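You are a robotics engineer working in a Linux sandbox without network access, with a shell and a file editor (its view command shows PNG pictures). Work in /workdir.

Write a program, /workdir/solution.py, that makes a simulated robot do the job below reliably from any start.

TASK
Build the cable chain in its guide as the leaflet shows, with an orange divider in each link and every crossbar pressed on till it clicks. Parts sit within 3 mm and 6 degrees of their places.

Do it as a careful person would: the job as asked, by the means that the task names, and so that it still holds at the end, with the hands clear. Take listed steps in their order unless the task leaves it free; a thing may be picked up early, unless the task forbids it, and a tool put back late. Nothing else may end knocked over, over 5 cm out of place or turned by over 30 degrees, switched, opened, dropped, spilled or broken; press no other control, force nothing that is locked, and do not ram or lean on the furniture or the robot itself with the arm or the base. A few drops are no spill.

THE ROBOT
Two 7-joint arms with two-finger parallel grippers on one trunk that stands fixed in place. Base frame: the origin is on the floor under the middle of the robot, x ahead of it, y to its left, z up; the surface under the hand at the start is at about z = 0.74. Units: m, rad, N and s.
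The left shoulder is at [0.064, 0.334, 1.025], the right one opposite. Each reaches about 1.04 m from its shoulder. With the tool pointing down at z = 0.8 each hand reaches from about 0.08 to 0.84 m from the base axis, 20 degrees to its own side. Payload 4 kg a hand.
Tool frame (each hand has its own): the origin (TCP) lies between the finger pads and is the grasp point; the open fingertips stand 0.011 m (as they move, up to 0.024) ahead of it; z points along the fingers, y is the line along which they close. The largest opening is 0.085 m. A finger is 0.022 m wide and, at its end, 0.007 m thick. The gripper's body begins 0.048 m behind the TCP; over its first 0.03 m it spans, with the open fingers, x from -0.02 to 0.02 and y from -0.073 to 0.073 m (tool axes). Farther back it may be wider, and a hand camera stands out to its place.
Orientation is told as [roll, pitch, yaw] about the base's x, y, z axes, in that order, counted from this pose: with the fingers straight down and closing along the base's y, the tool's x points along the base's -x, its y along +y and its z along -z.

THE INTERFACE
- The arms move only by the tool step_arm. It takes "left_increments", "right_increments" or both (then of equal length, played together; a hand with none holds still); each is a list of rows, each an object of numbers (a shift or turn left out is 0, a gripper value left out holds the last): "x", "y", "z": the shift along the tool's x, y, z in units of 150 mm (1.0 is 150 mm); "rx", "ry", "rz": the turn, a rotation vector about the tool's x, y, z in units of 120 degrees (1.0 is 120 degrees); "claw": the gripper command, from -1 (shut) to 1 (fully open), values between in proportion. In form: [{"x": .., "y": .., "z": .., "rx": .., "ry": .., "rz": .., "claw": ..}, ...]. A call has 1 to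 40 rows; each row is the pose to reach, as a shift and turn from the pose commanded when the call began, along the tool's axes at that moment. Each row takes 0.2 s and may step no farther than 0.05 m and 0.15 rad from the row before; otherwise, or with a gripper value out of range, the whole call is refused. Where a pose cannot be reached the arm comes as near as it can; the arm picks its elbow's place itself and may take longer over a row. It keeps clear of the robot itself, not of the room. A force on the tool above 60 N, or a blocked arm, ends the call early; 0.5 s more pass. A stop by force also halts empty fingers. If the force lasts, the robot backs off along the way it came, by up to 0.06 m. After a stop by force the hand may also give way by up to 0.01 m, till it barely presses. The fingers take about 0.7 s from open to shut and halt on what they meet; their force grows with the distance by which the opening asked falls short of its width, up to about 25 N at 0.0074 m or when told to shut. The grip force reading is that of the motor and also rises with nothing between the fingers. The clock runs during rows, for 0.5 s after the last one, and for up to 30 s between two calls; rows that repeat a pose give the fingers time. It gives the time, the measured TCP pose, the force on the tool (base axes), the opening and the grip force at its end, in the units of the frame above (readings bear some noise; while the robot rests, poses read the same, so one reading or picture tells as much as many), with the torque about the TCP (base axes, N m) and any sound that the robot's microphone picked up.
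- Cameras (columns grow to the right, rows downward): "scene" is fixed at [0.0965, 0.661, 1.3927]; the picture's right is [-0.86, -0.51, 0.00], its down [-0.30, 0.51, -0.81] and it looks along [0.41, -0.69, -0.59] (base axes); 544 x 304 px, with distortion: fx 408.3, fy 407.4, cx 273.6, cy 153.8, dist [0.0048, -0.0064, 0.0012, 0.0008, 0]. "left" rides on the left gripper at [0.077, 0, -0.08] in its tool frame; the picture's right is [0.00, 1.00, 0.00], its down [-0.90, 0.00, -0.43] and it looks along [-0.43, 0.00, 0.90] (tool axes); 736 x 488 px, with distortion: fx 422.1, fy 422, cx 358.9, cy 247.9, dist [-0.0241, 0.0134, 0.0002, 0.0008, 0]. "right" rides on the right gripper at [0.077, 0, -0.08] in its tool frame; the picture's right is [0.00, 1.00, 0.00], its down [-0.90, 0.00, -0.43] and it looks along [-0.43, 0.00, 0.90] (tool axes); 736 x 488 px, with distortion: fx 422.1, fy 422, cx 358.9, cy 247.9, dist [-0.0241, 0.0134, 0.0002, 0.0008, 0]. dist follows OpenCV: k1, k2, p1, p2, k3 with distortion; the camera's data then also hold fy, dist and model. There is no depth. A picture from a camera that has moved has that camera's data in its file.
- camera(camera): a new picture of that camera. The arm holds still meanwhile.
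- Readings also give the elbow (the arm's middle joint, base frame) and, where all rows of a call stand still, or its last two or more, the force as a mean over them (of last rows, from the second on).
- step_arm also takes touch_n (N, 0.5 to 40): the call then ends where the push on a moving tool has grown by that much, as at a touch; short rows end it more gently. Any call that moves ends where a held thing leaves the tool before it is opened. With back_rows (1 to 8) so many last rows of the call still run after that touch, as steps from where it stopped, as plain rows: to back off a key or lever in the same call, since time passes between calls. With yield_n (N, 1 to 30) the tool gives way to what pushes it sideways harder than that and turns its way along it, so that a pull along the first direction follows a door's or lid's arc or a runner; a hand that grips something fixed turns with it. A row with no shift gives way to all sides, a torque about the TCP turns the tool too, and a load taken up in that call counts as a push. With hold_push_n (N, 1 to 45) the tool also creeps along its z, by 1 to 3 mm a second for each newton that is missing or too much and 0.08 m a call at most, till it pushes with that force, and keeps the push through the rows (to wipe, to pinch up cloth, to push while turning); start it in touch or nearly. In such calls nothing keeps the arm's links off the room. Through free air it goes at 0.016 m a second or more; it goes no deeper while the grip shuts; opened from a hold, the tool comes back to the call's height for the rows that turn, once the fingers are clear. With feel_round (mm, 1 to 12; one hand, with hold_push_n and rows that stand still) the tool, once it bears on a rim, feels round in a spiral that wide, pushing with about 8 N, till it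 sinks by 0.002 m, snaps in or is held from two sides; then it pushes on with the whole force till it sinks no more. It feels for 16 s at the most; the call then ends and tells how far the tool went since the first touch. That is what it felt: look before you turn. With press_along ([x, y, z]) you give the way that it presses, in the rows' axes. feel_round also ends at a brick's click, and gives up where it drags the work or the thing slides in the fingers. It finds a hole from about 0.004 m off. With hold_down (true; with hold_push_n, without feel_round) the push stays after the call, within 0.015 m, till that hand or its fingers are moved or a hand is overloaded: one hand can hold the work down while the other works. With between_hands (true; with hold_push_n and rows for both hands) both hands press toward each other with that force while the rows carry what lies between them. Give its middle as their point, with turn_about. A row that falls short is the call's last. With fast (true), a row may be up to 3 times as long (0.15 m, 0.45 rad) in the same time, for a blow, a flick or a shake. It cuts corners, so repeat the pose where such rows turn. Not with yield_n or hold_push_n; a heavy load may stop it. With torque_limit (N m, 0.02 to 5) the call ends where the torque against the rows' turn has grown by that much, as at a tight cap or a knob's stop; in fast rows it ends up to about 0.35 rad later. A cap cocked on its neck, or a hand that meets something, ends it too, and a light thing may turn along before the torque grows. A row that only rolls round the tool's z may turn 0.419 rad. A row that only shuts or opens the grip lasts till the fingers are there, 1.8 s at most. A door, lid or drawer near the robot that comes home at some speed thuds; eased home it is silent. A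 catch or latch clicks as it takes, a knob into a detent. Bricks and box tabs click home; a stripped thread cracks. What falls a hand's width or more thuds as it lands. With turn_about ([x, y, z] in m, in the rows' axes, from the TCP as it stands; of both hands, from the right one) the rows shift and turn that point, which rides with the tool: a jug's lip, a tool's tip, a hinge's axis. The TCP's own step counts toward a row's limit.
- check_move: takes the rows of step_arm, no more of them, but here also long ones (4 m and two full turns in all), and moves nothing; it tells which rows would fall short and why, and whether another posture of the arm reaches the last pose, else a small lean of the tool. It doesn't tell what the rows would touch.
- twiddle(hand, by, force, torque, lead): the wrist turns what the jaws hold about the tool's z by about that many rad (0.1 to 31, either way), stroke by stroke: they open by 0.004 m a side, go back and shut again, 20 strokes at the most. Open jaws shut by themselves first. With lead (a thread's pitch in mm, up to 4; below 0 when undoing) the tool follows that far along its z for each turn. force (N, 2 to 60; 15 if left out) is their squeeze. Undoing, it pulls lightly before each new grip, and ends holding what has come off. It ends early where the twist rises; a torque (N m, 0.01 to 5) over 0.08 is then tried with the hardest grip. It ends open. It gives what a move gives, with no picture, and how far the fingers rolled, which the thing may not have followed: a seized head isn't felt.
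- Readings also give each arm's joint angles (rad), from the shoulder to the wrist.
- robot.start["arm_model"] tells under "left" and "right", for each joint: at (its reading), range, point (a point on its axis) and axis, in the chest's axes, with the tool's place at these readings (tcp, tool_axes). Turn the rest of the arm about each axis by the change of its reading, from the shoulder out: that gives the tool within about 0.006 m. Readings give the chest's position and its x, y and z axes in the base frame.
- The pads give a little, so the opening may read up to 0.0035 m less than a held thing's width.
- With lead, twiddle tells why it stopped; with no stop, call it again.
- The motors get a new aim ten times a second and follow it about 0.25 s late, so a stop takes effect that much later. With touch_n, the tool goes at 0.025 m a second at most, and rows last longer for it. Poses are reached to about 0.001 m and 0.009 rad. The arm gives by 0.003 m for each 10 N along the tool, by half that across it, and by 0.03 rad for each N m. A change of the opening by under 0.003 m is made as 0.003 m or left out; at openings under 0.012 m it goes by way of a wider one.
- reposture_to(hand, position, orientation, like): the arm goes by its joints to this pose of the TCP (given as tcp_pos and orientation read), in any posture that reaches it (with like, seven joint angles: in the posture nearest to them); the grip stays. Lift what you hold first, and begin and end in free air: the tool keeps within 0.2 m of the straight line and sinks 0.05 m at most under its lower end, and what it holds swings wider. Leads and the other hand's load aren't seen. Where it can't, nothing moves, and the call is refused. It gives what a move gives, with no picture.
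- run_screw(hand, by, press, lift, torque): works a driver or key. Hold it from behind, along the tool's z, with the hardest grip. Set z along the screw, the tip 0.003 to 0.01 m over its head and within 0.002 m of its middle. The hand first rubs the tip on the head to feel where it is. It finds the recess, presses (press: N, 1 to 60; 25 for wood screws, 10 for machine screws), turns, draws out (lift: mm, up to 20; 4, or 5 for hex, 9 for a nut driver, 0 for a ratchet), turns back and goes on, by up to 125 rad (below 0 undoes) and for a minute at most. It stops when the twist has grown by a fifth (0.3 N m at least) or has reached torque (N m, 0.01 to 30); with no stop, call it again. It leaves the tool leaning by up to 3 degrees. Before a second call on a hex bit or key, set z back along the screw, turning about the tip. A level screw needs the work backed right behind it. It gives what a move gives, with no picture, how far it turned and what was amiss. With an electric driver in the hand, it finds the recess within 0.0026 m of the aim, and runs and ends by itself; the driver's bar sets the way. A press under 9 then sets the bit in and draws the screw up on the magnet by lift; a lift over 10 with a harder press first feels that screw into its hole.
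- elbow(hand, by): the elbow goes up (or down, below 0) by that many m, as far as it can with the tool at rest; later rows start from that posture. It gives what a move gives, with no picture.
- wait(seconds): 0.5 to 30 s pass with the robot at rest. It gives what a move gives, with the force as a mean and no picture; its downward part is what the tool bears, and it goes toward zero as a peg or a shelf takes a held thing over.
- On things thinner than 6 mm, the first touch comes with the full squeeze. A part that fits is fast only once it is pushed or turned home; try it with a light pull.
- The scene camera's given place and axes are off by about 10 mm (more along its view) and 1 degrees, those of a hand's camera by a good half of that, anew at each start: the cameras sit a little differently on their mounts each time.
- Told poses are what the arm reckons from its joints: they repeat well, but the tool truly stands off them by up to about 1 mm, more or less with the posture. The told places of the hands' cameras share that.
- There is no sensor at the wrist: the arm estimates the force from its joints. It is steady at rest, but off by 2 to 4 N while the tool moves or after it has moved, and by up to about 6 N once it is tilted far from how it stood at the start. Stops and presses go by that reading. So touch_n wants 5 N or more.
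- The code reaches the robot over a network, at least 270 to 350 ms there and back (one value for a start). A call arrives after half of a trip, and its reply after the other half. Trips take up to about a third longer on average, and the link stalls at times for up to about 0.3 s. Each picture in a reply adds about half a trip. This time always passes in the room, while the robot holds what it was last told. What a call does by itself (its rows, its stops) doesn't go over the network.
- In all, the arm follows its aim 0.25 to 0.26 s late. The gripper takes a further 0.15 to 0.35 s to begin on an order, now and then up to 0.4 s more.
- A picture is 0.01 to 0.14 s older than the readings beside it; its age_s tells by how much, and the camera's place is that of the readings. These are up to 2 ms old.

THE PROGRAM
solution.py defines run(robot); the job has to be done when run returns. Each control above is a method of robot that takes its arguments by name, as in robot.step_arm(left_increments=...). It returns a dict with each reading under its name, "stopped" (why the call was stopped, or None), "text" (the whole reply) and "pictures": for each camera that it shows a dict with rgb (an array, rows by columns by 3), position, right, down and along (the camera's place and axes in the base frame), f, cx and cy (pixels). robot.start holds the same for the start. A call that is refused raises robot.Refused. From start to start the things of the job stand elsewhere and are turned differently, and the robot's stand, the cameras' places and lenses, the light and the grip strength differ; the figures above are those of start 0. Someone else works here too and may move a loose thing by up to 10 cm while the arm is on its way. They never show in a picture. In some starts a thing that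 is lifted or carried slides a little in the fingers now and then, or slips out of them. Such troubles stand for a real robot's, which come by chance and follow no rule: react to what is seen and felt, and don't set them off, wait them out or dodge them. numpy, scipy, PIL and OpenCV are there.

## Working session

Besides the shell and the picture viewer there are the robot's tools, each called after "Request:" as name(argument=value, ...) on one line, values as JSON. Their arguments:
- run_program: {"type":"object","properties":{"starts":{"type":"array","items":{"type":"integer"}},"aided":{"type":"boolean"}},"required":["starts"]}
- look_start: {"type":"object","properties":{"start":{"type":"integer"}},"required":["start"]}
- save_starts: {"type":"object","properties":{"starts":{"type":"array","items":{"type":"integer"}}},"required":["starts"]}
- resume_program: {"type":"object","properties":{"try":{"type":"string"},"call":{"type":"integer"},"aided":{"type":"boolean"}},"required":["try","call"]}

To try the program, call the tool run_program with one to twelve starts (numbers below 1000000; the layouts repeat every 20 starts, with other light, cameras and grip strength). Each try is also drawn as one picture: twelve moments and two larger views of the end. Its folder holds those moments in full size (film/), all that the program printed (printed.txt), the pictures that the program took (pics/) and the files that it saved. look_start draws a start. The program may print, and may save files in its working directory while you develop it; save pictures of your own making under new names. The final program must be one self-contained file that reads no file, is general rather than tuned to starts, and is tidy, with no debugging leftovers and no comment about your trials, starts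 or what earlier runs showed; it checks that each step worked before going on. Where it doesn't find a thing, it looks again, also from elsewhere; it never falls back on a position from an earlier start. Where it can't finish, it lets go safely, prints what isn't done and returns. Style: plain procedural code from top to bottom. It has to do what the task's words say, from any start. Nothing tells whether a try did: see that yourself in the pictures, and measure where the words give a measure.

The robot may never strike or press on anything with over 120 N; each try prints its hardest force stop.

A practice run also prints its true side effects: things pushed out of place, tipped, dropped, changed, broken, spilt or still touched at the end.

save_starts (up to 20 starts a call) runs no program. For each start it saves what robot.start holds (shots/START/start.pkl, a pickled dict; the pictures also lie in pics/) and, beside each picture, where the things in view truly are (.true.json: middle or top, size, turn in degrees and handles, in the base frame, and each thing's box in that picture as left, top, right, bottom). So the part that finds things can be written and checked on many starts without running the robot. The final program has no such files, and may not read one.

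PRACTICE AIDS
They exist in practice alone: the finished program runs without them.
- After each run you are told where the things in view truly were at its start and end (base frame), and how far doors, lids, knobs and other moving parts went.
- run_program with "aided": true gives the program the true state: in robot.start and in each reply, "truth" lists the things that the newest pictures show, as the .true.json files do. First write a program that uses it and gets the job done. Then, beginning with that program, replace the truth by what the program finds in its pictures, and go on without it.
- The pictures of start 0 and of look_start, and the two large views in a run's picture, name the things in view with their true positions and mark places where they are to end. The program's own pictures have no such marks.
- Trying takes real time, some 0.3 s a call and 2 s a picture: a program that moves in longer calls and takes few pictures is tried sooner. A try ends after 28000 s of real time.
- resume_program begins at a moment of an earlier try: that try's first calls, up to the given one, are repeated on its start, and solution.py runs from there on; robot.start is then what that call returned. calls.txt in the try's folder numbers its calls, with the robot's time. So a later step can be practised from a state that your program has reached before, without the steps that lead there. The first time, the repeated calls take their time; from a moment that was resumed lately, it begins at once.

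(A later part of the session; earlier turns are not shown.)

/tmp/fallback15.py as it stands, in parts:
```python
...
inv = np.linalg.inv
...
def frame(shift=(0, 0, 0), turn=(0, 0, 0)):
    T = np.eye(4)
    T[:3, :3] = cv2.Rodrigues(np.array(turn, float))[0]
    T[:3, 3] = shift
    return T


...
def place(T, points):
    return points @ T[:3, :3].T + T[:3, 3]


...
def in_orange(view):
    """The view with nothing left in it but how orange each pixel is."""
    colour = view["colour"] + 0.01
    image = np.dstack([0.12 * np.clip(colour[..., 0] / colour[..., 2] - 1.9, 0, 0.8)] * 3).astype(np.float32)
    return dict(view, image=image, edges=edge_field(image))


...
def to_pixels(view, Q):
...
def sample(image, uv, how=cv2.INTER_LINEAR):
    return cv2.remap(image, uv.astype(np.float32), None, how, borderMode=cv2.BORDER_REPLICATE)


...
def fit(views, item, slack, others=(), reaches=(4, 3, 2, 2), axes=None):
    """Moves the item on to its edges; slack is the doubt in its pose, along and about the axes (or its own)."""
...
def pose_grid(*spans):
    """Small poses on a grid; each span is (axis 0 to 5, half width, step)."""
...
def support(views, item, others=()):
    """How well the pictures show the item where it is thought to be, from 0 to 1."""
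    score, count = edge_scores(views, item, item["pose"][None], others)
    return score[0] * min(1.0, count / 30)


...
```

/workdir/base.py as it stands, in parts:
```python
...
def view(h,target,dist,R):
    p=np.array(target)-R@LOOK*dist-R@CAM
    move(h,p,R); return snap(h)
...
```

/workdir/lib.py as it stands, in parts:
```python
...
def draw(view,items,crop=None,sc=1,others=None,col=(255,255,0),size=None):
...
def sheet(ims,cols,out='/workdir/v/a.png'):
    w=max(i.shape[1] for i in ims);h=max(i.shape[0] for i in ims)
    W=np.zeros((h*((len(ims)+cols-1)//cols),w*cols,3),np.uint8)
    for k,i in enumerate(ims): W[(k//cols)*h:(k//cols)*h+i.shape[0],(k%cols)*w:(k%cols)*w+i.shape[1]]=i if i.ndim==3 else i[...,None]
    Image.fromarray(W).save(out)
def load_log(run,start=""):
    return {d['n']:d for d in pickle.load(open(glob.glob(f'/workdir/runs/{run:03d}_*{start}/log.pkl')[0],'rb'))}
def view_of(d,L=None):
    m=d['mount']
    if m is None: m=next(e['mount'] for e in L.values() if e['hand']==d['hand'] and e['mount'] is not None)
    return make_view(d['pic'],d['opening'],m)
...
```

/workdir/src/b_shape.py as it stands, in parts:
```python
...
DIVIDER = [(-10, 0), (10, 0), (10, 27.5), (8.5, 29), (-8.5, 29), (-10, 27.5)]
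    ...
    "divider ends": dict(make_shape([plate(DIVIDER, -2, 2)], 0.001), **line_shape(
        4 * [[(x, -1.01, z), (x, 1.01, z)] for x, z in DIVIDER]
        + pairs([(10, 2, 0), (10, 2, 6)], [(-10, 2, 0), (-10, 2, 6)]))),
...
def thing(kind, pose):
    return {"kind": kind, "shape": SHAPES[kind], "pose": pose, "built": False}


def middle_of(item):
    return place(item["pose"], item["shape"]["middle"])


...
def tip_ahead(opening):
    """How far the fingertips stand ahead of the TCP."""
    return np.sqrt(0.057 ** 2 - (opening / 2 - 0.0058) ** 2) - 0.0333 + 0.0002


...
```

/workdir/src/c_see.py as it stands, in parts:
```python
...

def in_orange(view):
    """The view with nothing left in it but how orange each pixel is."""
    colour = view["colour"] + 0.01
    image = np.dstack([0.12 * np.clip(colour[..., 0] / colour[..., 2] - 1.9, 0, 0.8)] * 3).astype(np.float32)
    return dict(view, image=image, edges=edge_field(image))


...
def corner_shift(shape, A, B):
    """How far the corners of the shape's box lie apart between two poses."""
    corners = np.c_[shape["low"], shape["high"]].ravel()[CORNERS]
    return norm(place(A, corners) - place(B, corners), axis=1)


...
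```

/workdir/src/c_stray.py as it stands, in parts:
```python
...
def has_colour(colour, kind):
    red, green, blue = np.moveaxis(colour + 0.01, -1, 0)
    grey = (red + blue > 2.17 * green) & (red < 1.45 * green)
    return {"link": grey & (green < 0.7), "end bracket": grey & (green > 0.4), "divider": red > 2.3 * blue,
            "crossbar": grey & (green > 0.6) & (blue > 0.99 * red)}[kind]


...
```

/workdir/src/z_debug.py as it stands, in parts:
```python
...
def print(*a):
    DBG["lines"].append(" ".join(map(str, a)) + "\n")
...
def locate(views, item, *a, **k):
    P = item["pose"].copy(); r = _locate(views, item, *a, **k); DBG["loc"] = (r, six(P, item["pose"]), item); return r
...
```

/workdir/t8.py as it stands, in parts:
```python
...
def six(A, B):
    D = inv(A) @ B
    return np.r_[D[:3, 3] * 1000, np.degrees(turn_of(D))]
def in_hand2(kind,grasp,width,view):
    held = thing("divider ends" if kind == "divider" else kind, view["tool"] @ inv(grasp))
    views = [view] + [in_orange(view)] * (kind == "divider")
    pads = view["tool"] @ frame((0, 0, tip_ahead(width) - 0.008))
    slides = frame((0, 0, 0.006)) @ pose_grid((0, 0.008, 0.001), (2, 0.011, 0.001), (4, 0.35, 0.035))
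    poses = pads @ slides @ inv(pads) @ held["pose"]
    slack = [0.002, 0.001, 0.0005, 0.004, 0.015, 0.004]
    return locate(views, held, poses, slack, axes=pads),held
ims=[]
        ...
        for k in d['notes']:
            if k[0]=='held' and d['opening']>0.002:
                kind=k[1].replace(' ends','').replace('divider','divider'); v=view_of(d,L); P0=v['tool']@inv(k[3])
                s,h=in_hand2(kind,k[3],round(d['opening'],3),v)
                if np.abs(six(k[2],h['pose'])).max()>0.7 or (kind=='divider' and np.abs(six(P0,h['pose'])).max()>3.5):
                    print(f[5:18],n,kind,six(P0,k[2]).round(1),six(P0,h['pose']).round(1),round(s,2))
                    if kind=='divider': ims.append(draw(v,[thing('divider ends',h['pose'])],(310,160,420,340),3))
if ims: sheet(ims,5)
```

View /workdir/v/a.png

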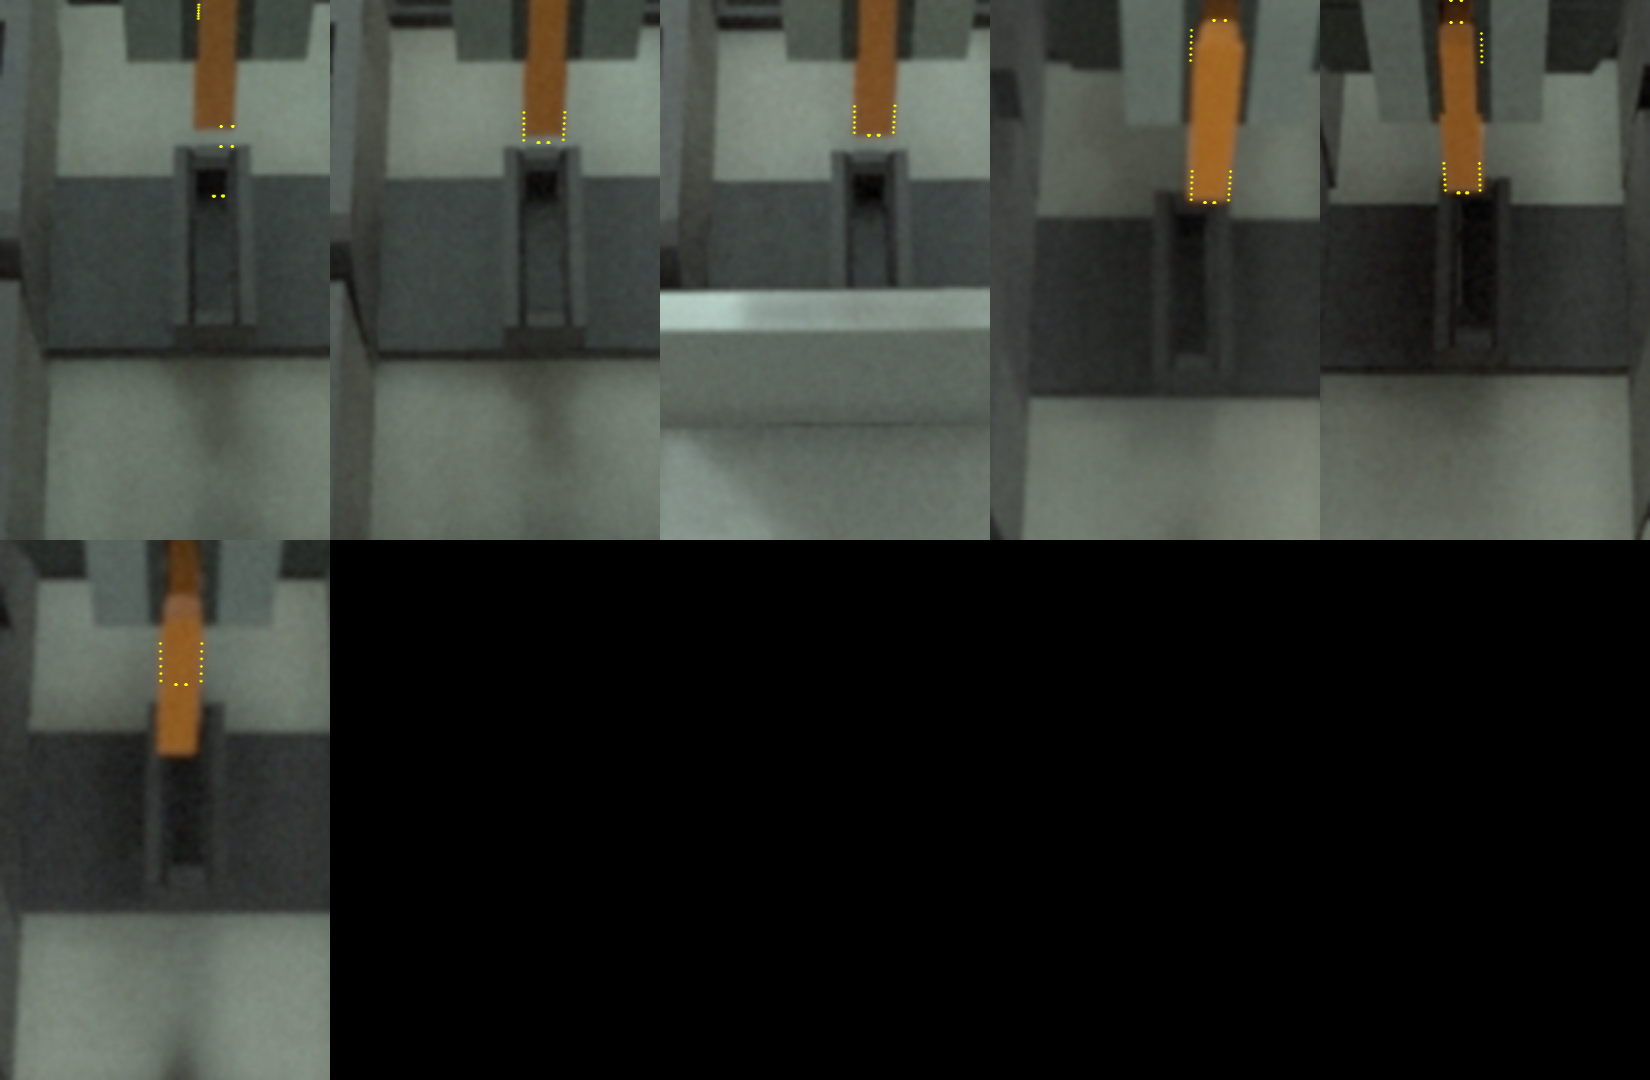

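```bash
cd /workdir && python - <<'E'
s=open('t8.py').read()
a=s.index('def in_hand2'); b=s.index('ims=[]')
s=s[:a]+'''def filled_orange(view, poses):
    """Those of a divider's poses at which the orange in the picture fills its profile and ends there."""
    orange, local = has_colour(view["colour"], "divider").astype(np.float32), inv(view["camera"]) @ poses
    merits = 0
    for size, weight in ((0.95, 2), (1.05, -1)):
        corners = np.array([(size * x, 0, 14.5 + size * (z - 14.5), 1000) for x, z in DIVIDER]) / 1000
        merits += weight * sample(orange, to_pixels(view, corners @ np.swapaxes(local, 1, 2))).sum(1)
    return poses[merits > merits.max() - 0.5]
def in_hand2(kind,grasp,width,view):
    held = thing("divider ends" if kind == "divider" else kind, view["tool"] @ inv(grasp))
    views = [view] + [in_orange(view)] * (kind == "divider")
    pads = view["tool"] @ frame((0, 0, tip_ahead(width) - 0.008))
    slides = frame((0, 0, 0.006)) @ pose_grid((0, 0.008, 0.001), (2, 0.011, 0.001), (4, 0.35, 0.035))
    poses = pads @ slides @ inv(pads) @ held["pose"]
    if kind == "divider":
        poses = filled_orange(view, poses); global NP; NP=len(poses)
        held["pose"] = min(poses, key=lambda pose: corner_shift(held["shape"], pose, held["pose"]).mean())
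    slack = [0.002, 0.001, 0.0005, 0.004, 0.015, 0.004]
    return locate(views, held, poses, slack, axes=pads),held
'''+s[b:]
s=s.replace("d['opening']>0.002","0.002<d['opening']<0.01").replace("round(s,2))","round(s,2),NP)").replace("(310,160,420,340),3","(325,90,410,340),3").replace("sheet(ims,5)","sheet(ims[:14],7)")
open('t8.py','w').write(s)
E
time python t8.py
```

```text
015_start1000 25 divider [ 2.9 -0.1 -1.5 -0.  -0.6 -0. ] [-4.8 -0.6 -8.9 -0.  -8.7 -0. ] 0.23 14
015_start1000 27 divider [ 1.  -0.2 -0.5 -0.  -0.8 -0.1] [  0.1  -0.8 -12.4  -0.  -14.7  -0. ] 0.23 14
015_start1000 29 divider [ 1.2 -0.1 -0.6 -0.  -0.9 -0. ] [-2.2 -0.   4.2 -0.   3.6 -0. ] 0.28 6
015_start1000 31 divider [ 2.  -0.1 -1.8 -0.  -0.  -0. ] [-1.3  0.   4.1 -0.  -2.8 -0. ] 0.24 18
015_start1000 33 divider [ 2.5 -0.2 -2.5 -0.   0.  -0.1] [-2.4  0.   4.8 -0.   2.1 -0. ] 0.38 17
015_start1004 31 divider [-0.4  0.3 -3.8  0.  -7.5 -0.1] [-0.4  0.3 -3.8  0.  -7.5 -0.1] 0.4 67
015_start1011 25 divider [-2.  -0.4 -5.7 -0.  -7.9  0.1] [-2.  -0.4 -5.7 -0.  -7.9  0.1] 0.41 125
015_start1013 53 divider [-0.1  0.2 -0.1  0.   0.3 -0.1] [ 1.7  0.3  4.3  0.   6.8 -0.1] 0.32 11
015_start1013 55 divider [-0.3  0.2  0.3  0.   0.1 -0.1] [ 1.   0.2  1.9  0.   0.2 -0.1] 0.32 18
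015_start1013 57 divider [-0.5  0.2 -0.4  0.  -0.3 -0.1] [-0.   0.3  1.3  0.   3.2 -0.1] 0.26 15
017_start42/l 66 divider [ 2.  -0.  -0.4 -0.  -1.  -0.1] [  1.4  -0.2  -8.1  -0.  -20.9   0. ] 0.03 12
017_start49/l 75 divider [ 1.9  0.3 -0.4  0.   0.1  0.1] [ 2.7  0.3 -1.8  0.   1.6  0.1] 0.44 7
017_start53/l 83 divider [  1.4  -0.1   2.4  -0.  -15.   -0. ] [  1.   -0.5 -10.7  -0.    0.2  -0. ] 0.32 71
real	0m7.808s
user	0m7.305s
sys	0m0.642s
```

View /workdir/v/a.png

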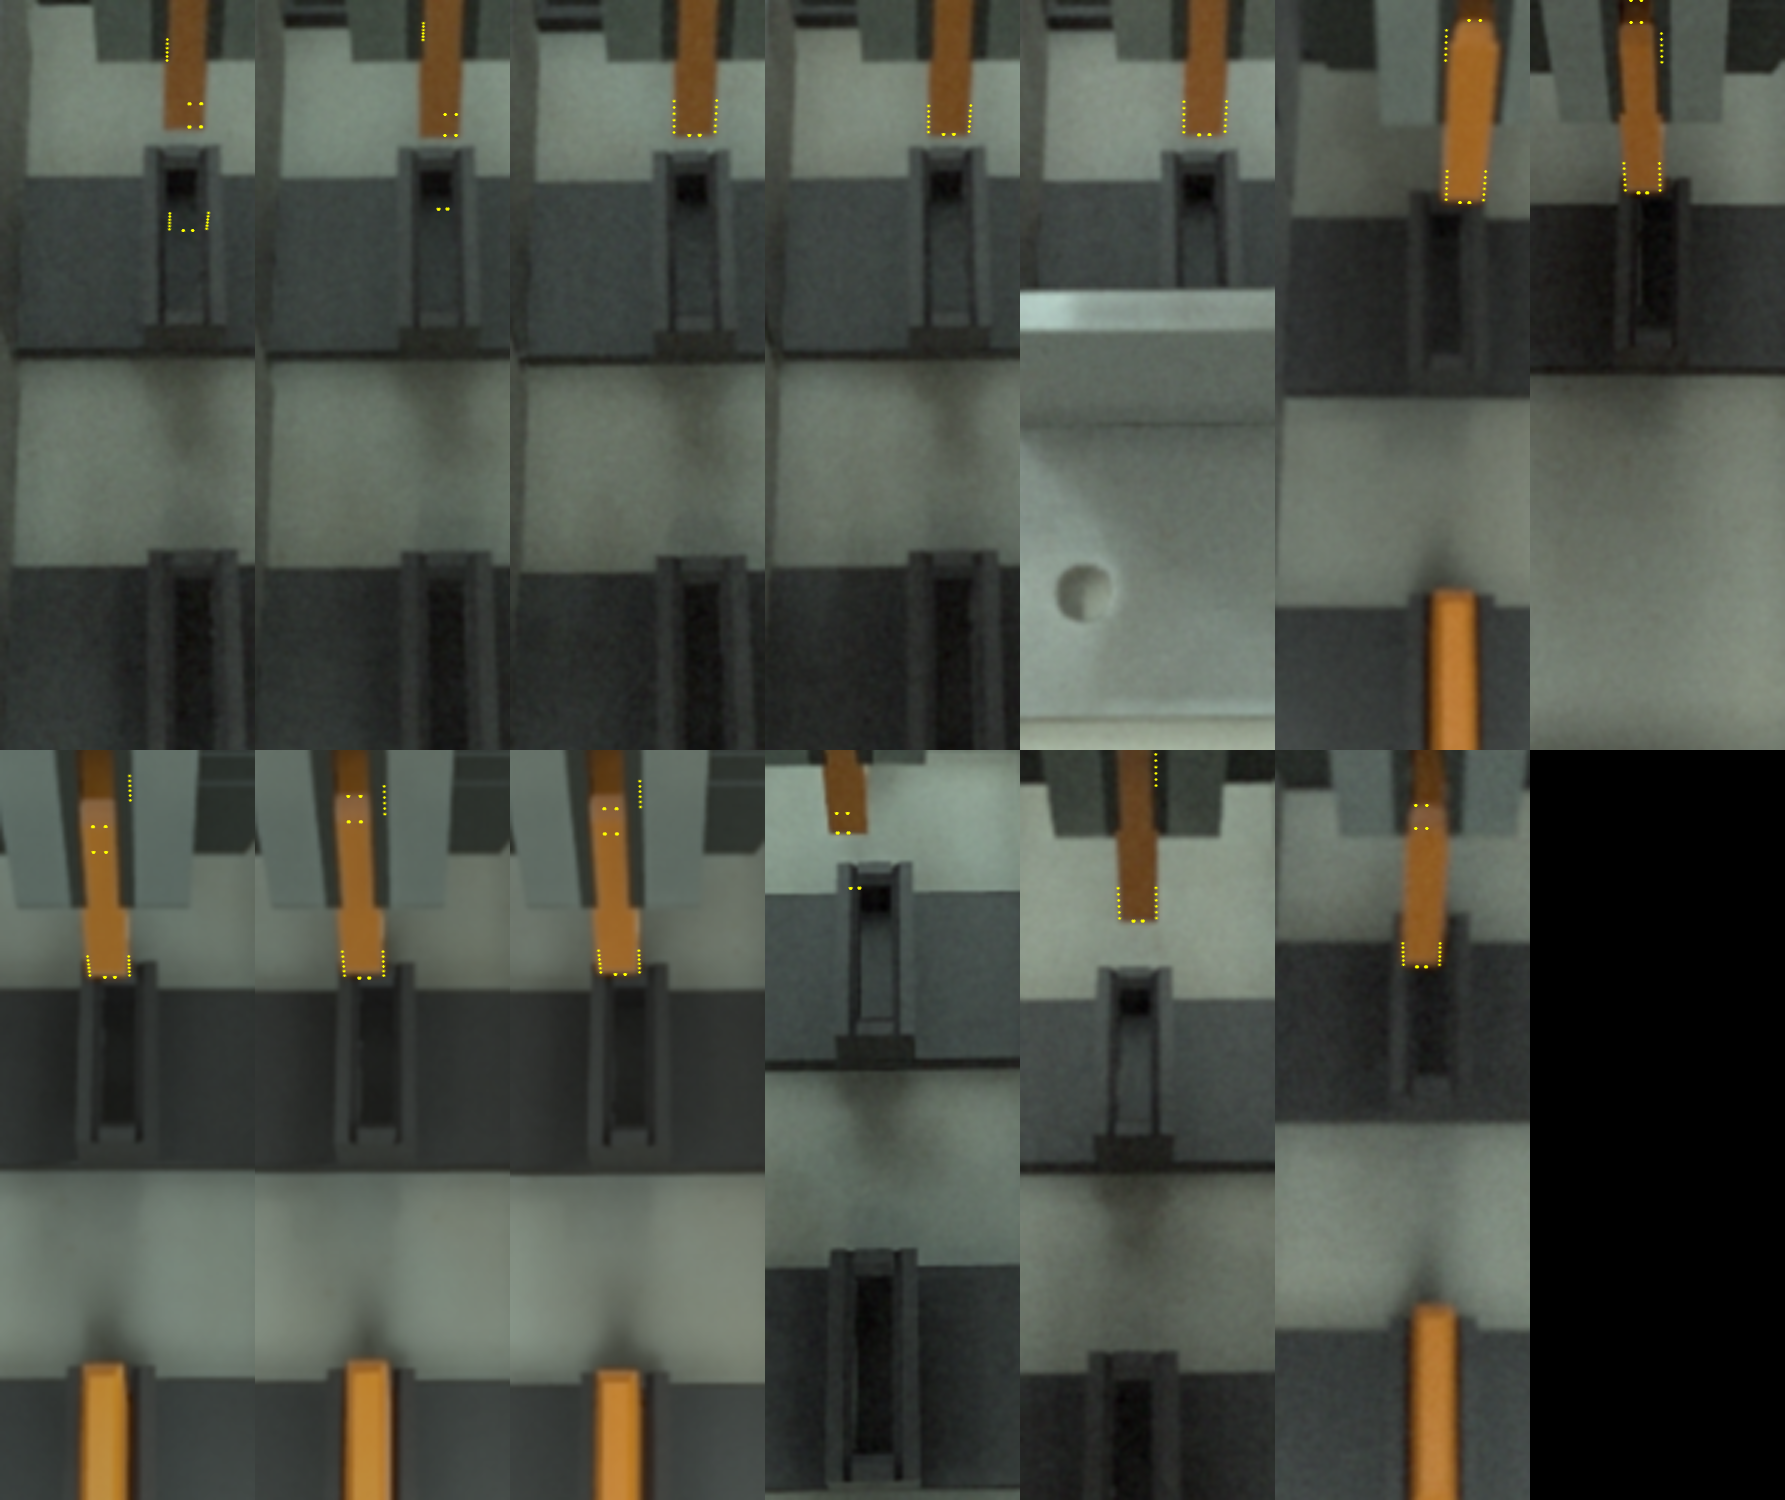

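```bash
cd /workdir && python - <<'E'
s=open('t8.py').read()
a=s.index('def filled_orange'); b=s.index('def in_hand2')
s=s[:a]+'''def filled_orange(view, poses):
    """Those of a held divider's poses at which its corner nearest the top of the picture is where the orange ends."""
    corners = np.array([(x / 1000, 0, z / 1000, 1) for x, z in DIVIDER])
    uv = to_pixels(view, corners @ np.swapaxes(inv(view["camera"]) @ poses, 1, 2))
    tips = uv[np.arange(len(uv)), uv[..., 1].argmin(1)]
    orange = sample(has_colour(view["colour"], "divider").astype(np.float32), tips[:, None] + [(0, 3), (0, -3)])
    return poses[orange[:, 0] - orange[:, 1] > 0.5]
'''+s[b:]
open('t8.py','w').write(s)
E
time python t8.py
```

```text
015_start1000 25 divider [ 2.9 -0.1 -1.5 -0.  -0.6 -0. ] [ 2.  -0.1 -0.4 -0.  -0.9 -0. ] 0.44 766
015_start1004 31 divider [-0.4  0.3 -3.8  0.  -7.5 -0.1] [-0.4  0.3 -3.8  0.  -7.5 -0.1] 0.4 978
015_start1011 25 divider [-2.  -0.4 -5.7 -0.  -7.9  0.1] [-2.  -0.4 -5.7 -0.  -7.9  0.1] 0.41 1020
017_start53/l 83 divider [  1.4  -0.1   2.4  -0.  -15.   -0. ] [ 6.9 -0.4  1.4 -0.   4.1 -0. ] 0.33 838
real	0m8.318s
user	0m7.777s
sys	0m0.691s
```

```bash
cd /workdir && cat > /tmp/s.py <<'E'
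import sys; sys.path.insert(0,'/workdir')
from lib import *
ims=[];ims2=[]
for run,st,n in [(15,1000,25),(15,1000,33),(15,1004,31),(15,1011,25),(15,1013,53),(17,42,66),(17,49,75),(17,53,83)]:
    L=load_log(run,st); d=L[n]; v=view_of(d,L); k=[k for k in d['notes'] if k[0]=='held'][0]
    it=thing('divider ends',k[2]); u=int(to_pixels(v,place(inv(v['camera']),middle_of(it)))[0])
    ims.append(draw(v,[it],(u-30,235,u+30,450),3))
    c=v['colour']+0.01; r=np.clip((c[...,0]/c[...,2]-1)*100,0,255)[235:450,u-5:u+5].astype(np.uint8)
    ims[-1]=np.hstack([ims[-1],np.dstack([cv2.resize(r,None,fx=3,fy=3)[::-1,::-1]]*3)])
sheet(ims,8)
E
python /tmp/s.py
```

```text
(no output)
```

View /workdir/v/a.png

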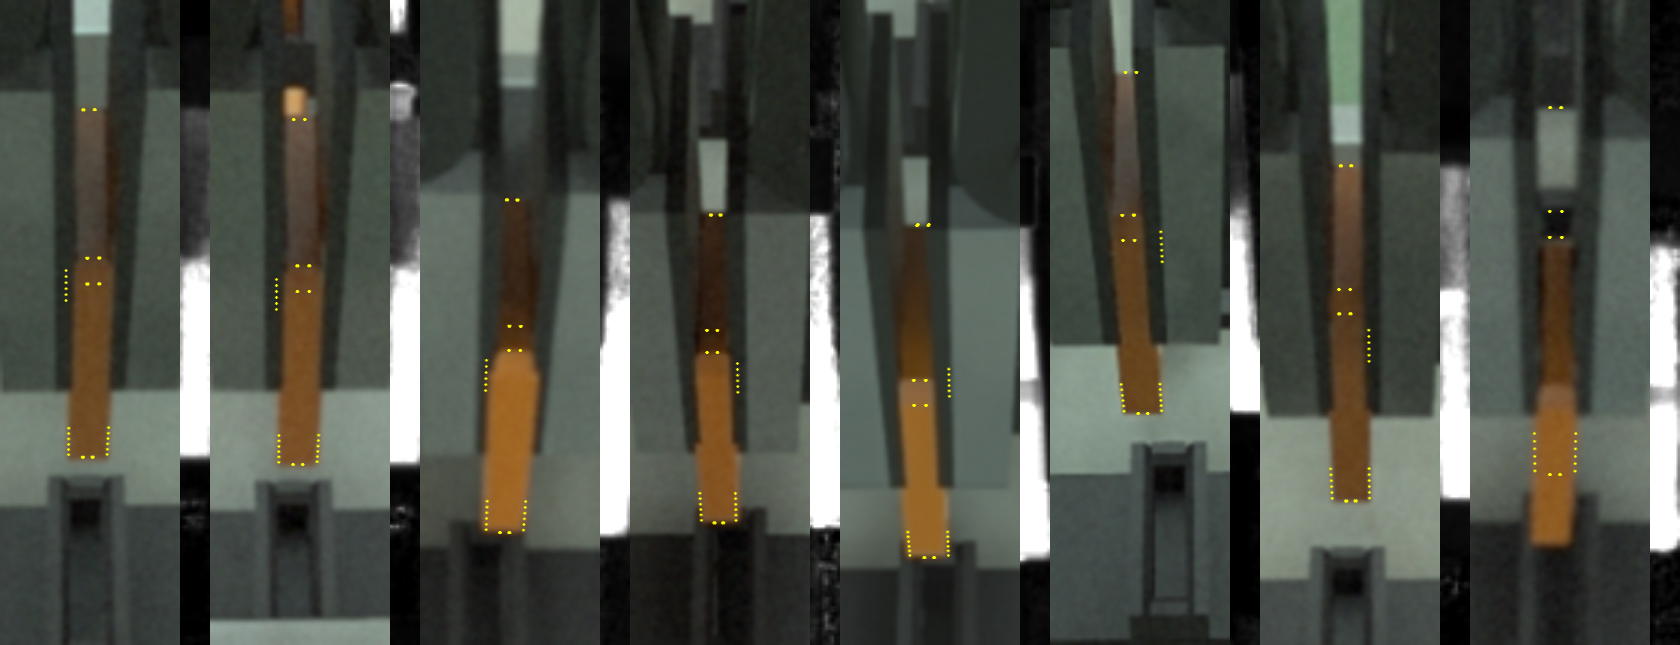

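```bash
cd /workdir && python - <<'E'
s=open('src/b_shape.py').read()
s=s.replace("4 * [[(x, -1.01, z), (x, 1.01, z)] for x, z in DIVIDER]","4 * [[(x, -1.01, z), (x, 1.01, z)] for x, z in DIVIDER if z in (0, 29)]")
open('src/b_shape.py','w').write(s)
s=open('src/c_see.py').read()
s=s.replace('''def in_orange(view):
    """The view with nothing left in it but how orange each pixel is."""
    colour = view["colour"] + 0.01
    image = np.dstack([0.12 * np.clip(colour[..., 0] / colour[..., 2] - 1.9, 0, 0.8)] * 3).astype(np.float32)
''','''def in_orange(view, low=1.9, high=2.7):
    """The view with nothing left in it but how orange each pixel is, told by its ratio of red to blue."""
    colour = view["colour"] + 0.01
    image = np.dstack([np.interp(colour[..., 0] / colour[..., 2], (low, high), (0, 0.1))] * 3).astype(np.float32)
''')
open('src/c_see.py','w').write(s)
s=open('t8.py').read()
s=s.replace("in_orange(view)]","in_orange(view,1.1,1.5)]").replace("(325,90,410,340)","(325,235,410,450)")
s=s.replace("print(f[5:18]","print(f[5:18]").replace("if np.abs(six(k[2],h['pose'])).max()>0.7","ALL.append((s,*six(P0,h['pose'])))\n                if np.abs(six(k[2],h['pose'])).max()>1.0").replace("ims=[]","ims=[];ALL=[]")
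s+="A=np.array(ALL);print(len(A),np.percentile(A,[0,10,50,90,100],axis=0))\n"
open('t8.py','w').write(s)
E
time python t8.py
```

```text
015_start1000 25 divider [ 2.9 -0.1 -1.5 -0.  -0.6 -0. ] [ 1.3 -0.1  0.1  0.  -0.5 -0.1] 0.55 766
015_start1000 29 divider [ 1.2 -0.1 -0.6 -0.  -0.9 -0. ] [-4.8  0.1  4.3 -0.  20.  -0.1] 0.5 836
015_start1000 31 divider [ 2.  -0.1 -1.8 -0.  -0.  -0. ] [ 0.6 -0.1 -0.1  0.  -0.5 -0. ] 0.49 836
015_start1000 33 divider [ 2.5 -0.2 -2.5 -0.   0.  -0.1] [ 0.6 -0.1 -0.1  0.  -0.4 -0.1] 0.48 836
015_start1002 37 divider [-0.2  0.4 -0.2  0.  -1.   0. ] [ 1.4  0.4  4.9  0.   1.  -0. ] 0.34 901
015_start1002 41 divider [-1.4  0.2 -1.   0.  -0.5 -0.1] [-0.4  0.2  0.3  0.  -0.8 -0.1] 0.41 884
015_start1002 43 divider [-1.1  0.2 -0.7 -0.  -0.4 -0.1] [ 0.5  0.3  2.5  0.   0.8 -0.1] 0.34 884
015_start1004 27 divider [ 1.2 -0.4 -0.2 -0.  -0.6  0.1] [ 2.4 -0.2  3.5 -0.   0.8  0.1] 0.39 956
015_start1004 31 divider [-0.4  0.3 -3.8  0.  -7.5 -0.1] [ 1.  -0.2  0.2 -0.  -0.6  0. ] 0.39 978
015_start1009 25 divider [ 0.4 -0.1  1.1  0.   0.   0. ] [1.9 0.  4.3 0.  1.  0. ] 0.42 892
015_start1010 31 divider [-1.  -0.  -0.3 -0.   0.2  0. ] [ 0.3 -0.   0.7 -0.  -0.8 -0. ] 0.51 860
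015_start1011 25 divider [-2.  -0.4 -5.7 -0.  -7.9  0.1] [ 0.2  0.  -0.1 -0.   0.   0. ] 0.45 1020
015_start1011 31 divider [ 0.2  0.1 -0.   0.  -0.8 -0. ] [-0.6 -0.1 -0.  -0.   0.3  0.1] 0.37 1000
015_start1013 51 divider [-0.4  0.3 -0.   0.  -1.  -0.1] [ 0.3  0.2  3.4 -0.   0.9 -0.1] 0.36 881
017_start42/l 63 divider [-0.2  0.   0.   0.  -0.4 -0. ] [ 0.7  0.1  2.4 -0.   0.5 -0. ] 0.4 883
017_start53/l 83 divider [  1.4  -0.1   2.4  -0.  -15.   -0. ] [ 1.7 -0.5 -8.8 -0.   1.1 -0. ] 0.36 838
45 [[ 0.337 -4.813 -0.479 -8.804 -0.014 -0.811 -0.091]
 [ 0.363 -0.894 -0.159 -0.116 -0.005 -0.595 -0.083]
 [ 0.478 -0.006  0.029  0.183  0.001 -0.06  -0.001]
 [ 0.55   1.354  0.253  3.049  0.004  0.864  0.035]
 [ 0.578  2.434  0.382  4.93   0.007 19.998  0.07 ]]
real	0m7.875s
user	0m7.553s
sys	0m0.476s
```

View /workdir/v/a.png

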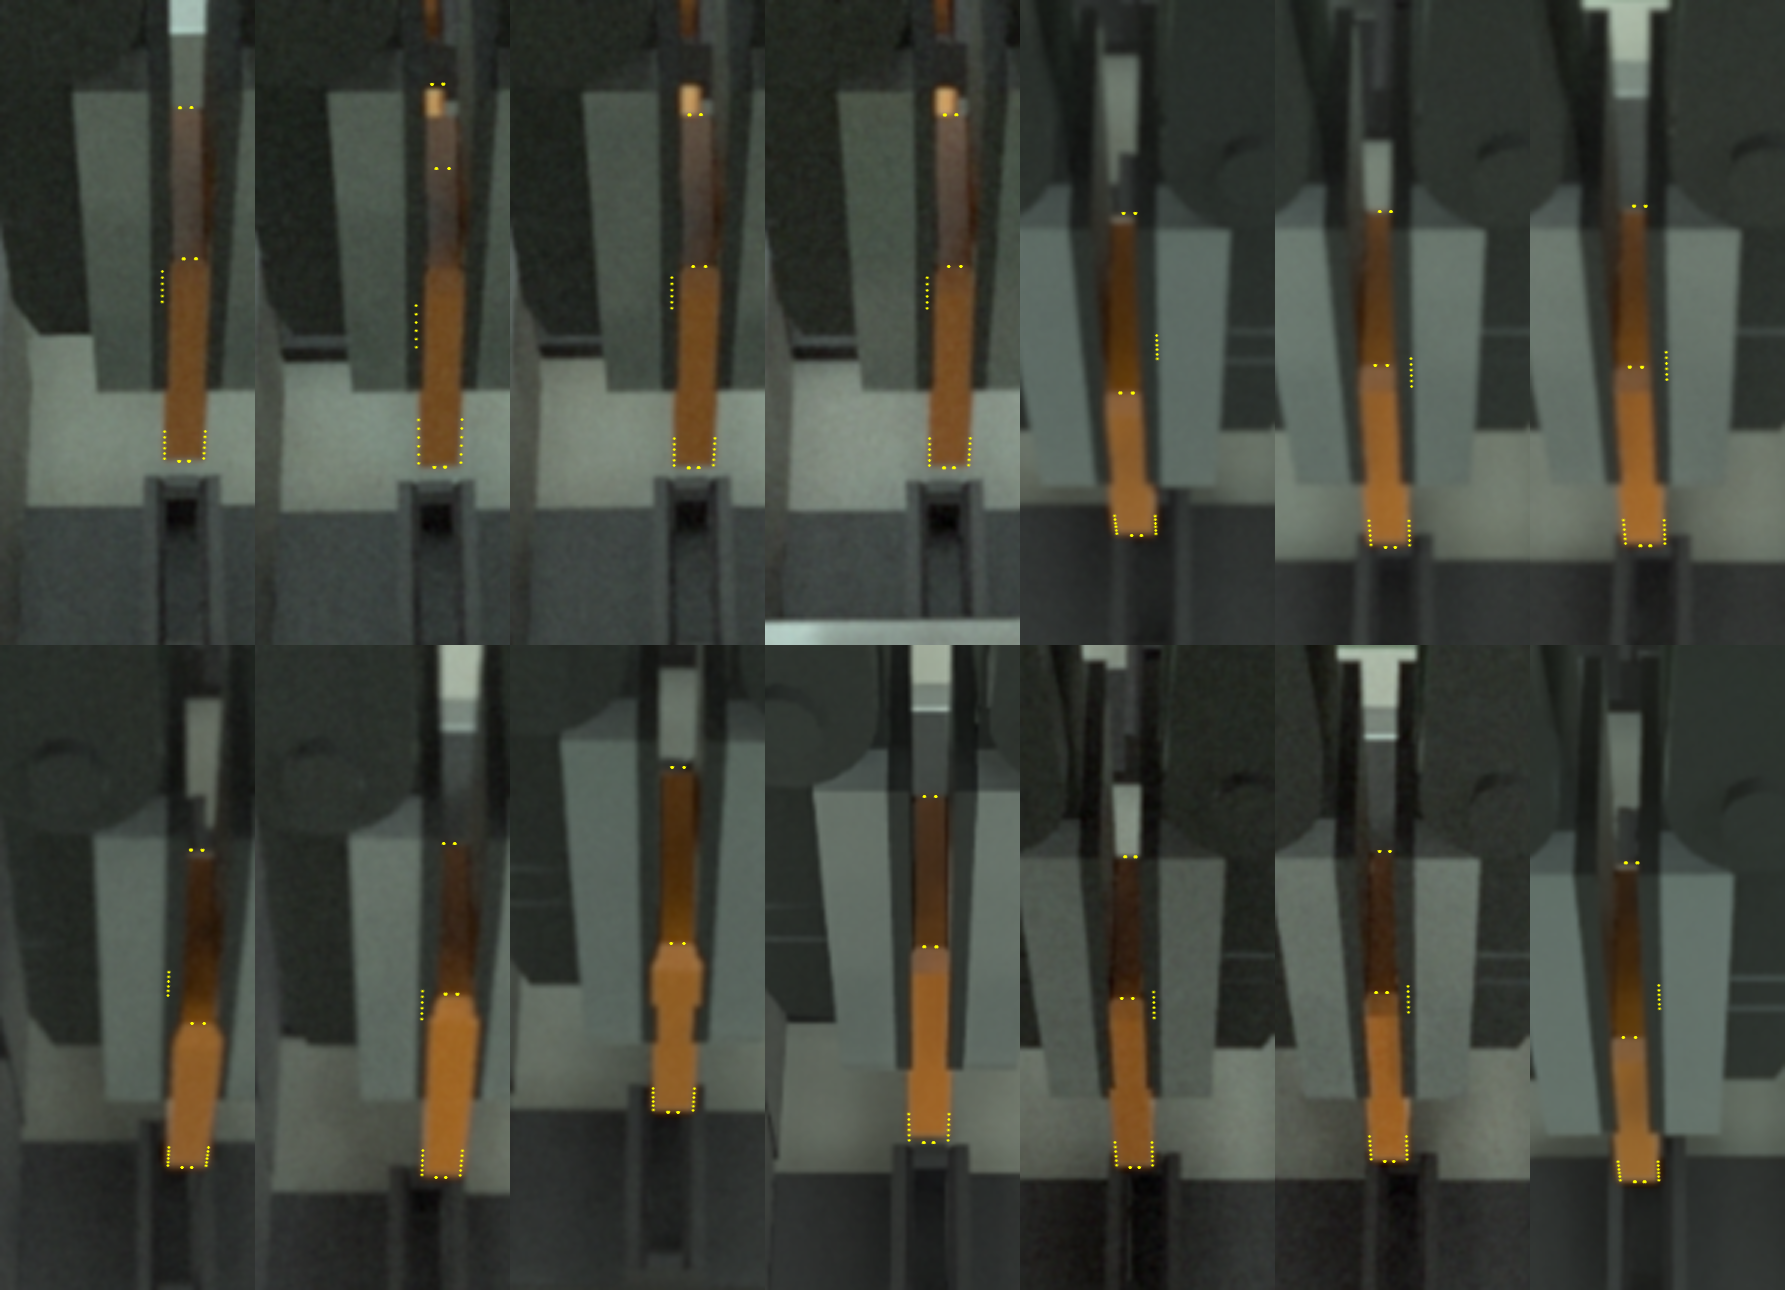

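```bash
cd /workdir && python - <<'E'
s=open('t8.py').read()
a=s.index('def filled_orange'); b=s.index('ims=[]')
s=s[:a]+'''def divider_in_hand(view, expected):
    """The held divider: where its orange ends tells how far off the middle it is, or how far it has slid down."""
    orange = has_colour(view["colour"], "divider").astype(np.float32)
    shifts = product(np.arange(-6, 7) / 2000, [0], np.arange(17) / -1000)
    for shift in sorted(shifts, key=lambda shift: abs(shift[0]) + 0.003 * (shift[2] < 0)):
        held = thing("divider ends", expected @ frame(shift))
        uv = to_pixels(view, place(inv(view["camera"]) @ held["pose"], np.array([(-0.01, 0, 0), (0.01, 0, 0)])))
        inside, outside = sample(orange, uv[uv[:, 1].argmin()] + [[(0, 2), (0, -2)]])[0]
        if inside > outside + 0.5:
            fit([view, in_orange(view, 1.1, 1.5)], held, [0.001, 0.001, 0.0002, 0.004, 0.01, 0.004], reaches=(3, 2, 2))
            return held
    return None
def in_hand2(kind,grasp,width,view):
    global NP; NP=0
    h=divider_in_hand(view,view['tool']@inv(grasp)); return support([view],h),h
'''+s[b:]
open('t8.py','w').write(s)
E
time python t8.py
```

```text
015_start1000 25 divider [ 2.9 -0.1 -1.5 -0.  -0.6 -0. ] [ 1.4 -0.1  0.   0.  -0.4 -0.1] 0.64 0
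015_start1000 31 divider [ 2.  -0.1 -1.8 -0.  -0.  -0. ] [ 0.6 -0.1 -0.   0.  -0.4 -0. ] 0.67 0
015_start1000 33 divider [ 2.5 -0.2 -2.5 -0.   0.  -0.1] [ 0.5 -0.1 -0.   0.  -0.4 -0.1] 0.64 0
015_start1002 41 divider [-1.4  0.2 -1.   0.  -0.5 -0.1] [-0.9  0.2  0.   0.  -0.3 -0.1] 0.64 0
015_start1004 31 divider [-0.4  0.3 -3.8  0.  -7.5 -0.1] [ 0.9 -0.1  0.1  0.  -0.3  0. ] 0.69 0
015_start1011 25 divider [-2.  -0.4 -5.7 -0.  -7.9  0.1] [ 0.3 -0.1 -0.   0.   0.   0.1] 0.71 0
015_start1011 31 divider [ 0.2  0.1 -0.   0.  -0.8 -0. ] [-0.5 -0.1 -0.   0.   0.2  0.1] 0.62 0
017_start53/l 83 divider [  1.4  -0.1   2.4  -0.  -15.   -0. ] [ -0.3  -0.4 -13.   -0.   -0.3  -0. ] 0.66 0
45 [[  0.559  -1.689  -0.387 -13.038  -0.005  -0.893  -0.09 ]
 [  0.622  -0.854  -0.148  -0.04   -0.004  -0.501  -0.08 ]
 [  0.698  -0.297   0.023   0.025   0.     -0.162  -0.001]
 [  0.828   0.738   0.237   0.084   0.003   0.192   0.046]
 [  0.85    1.563   0.328   0.19    0.007   0.474   0.072]]
real	0m8.256s
user	0m5.167s
sys	0m0.715s
```

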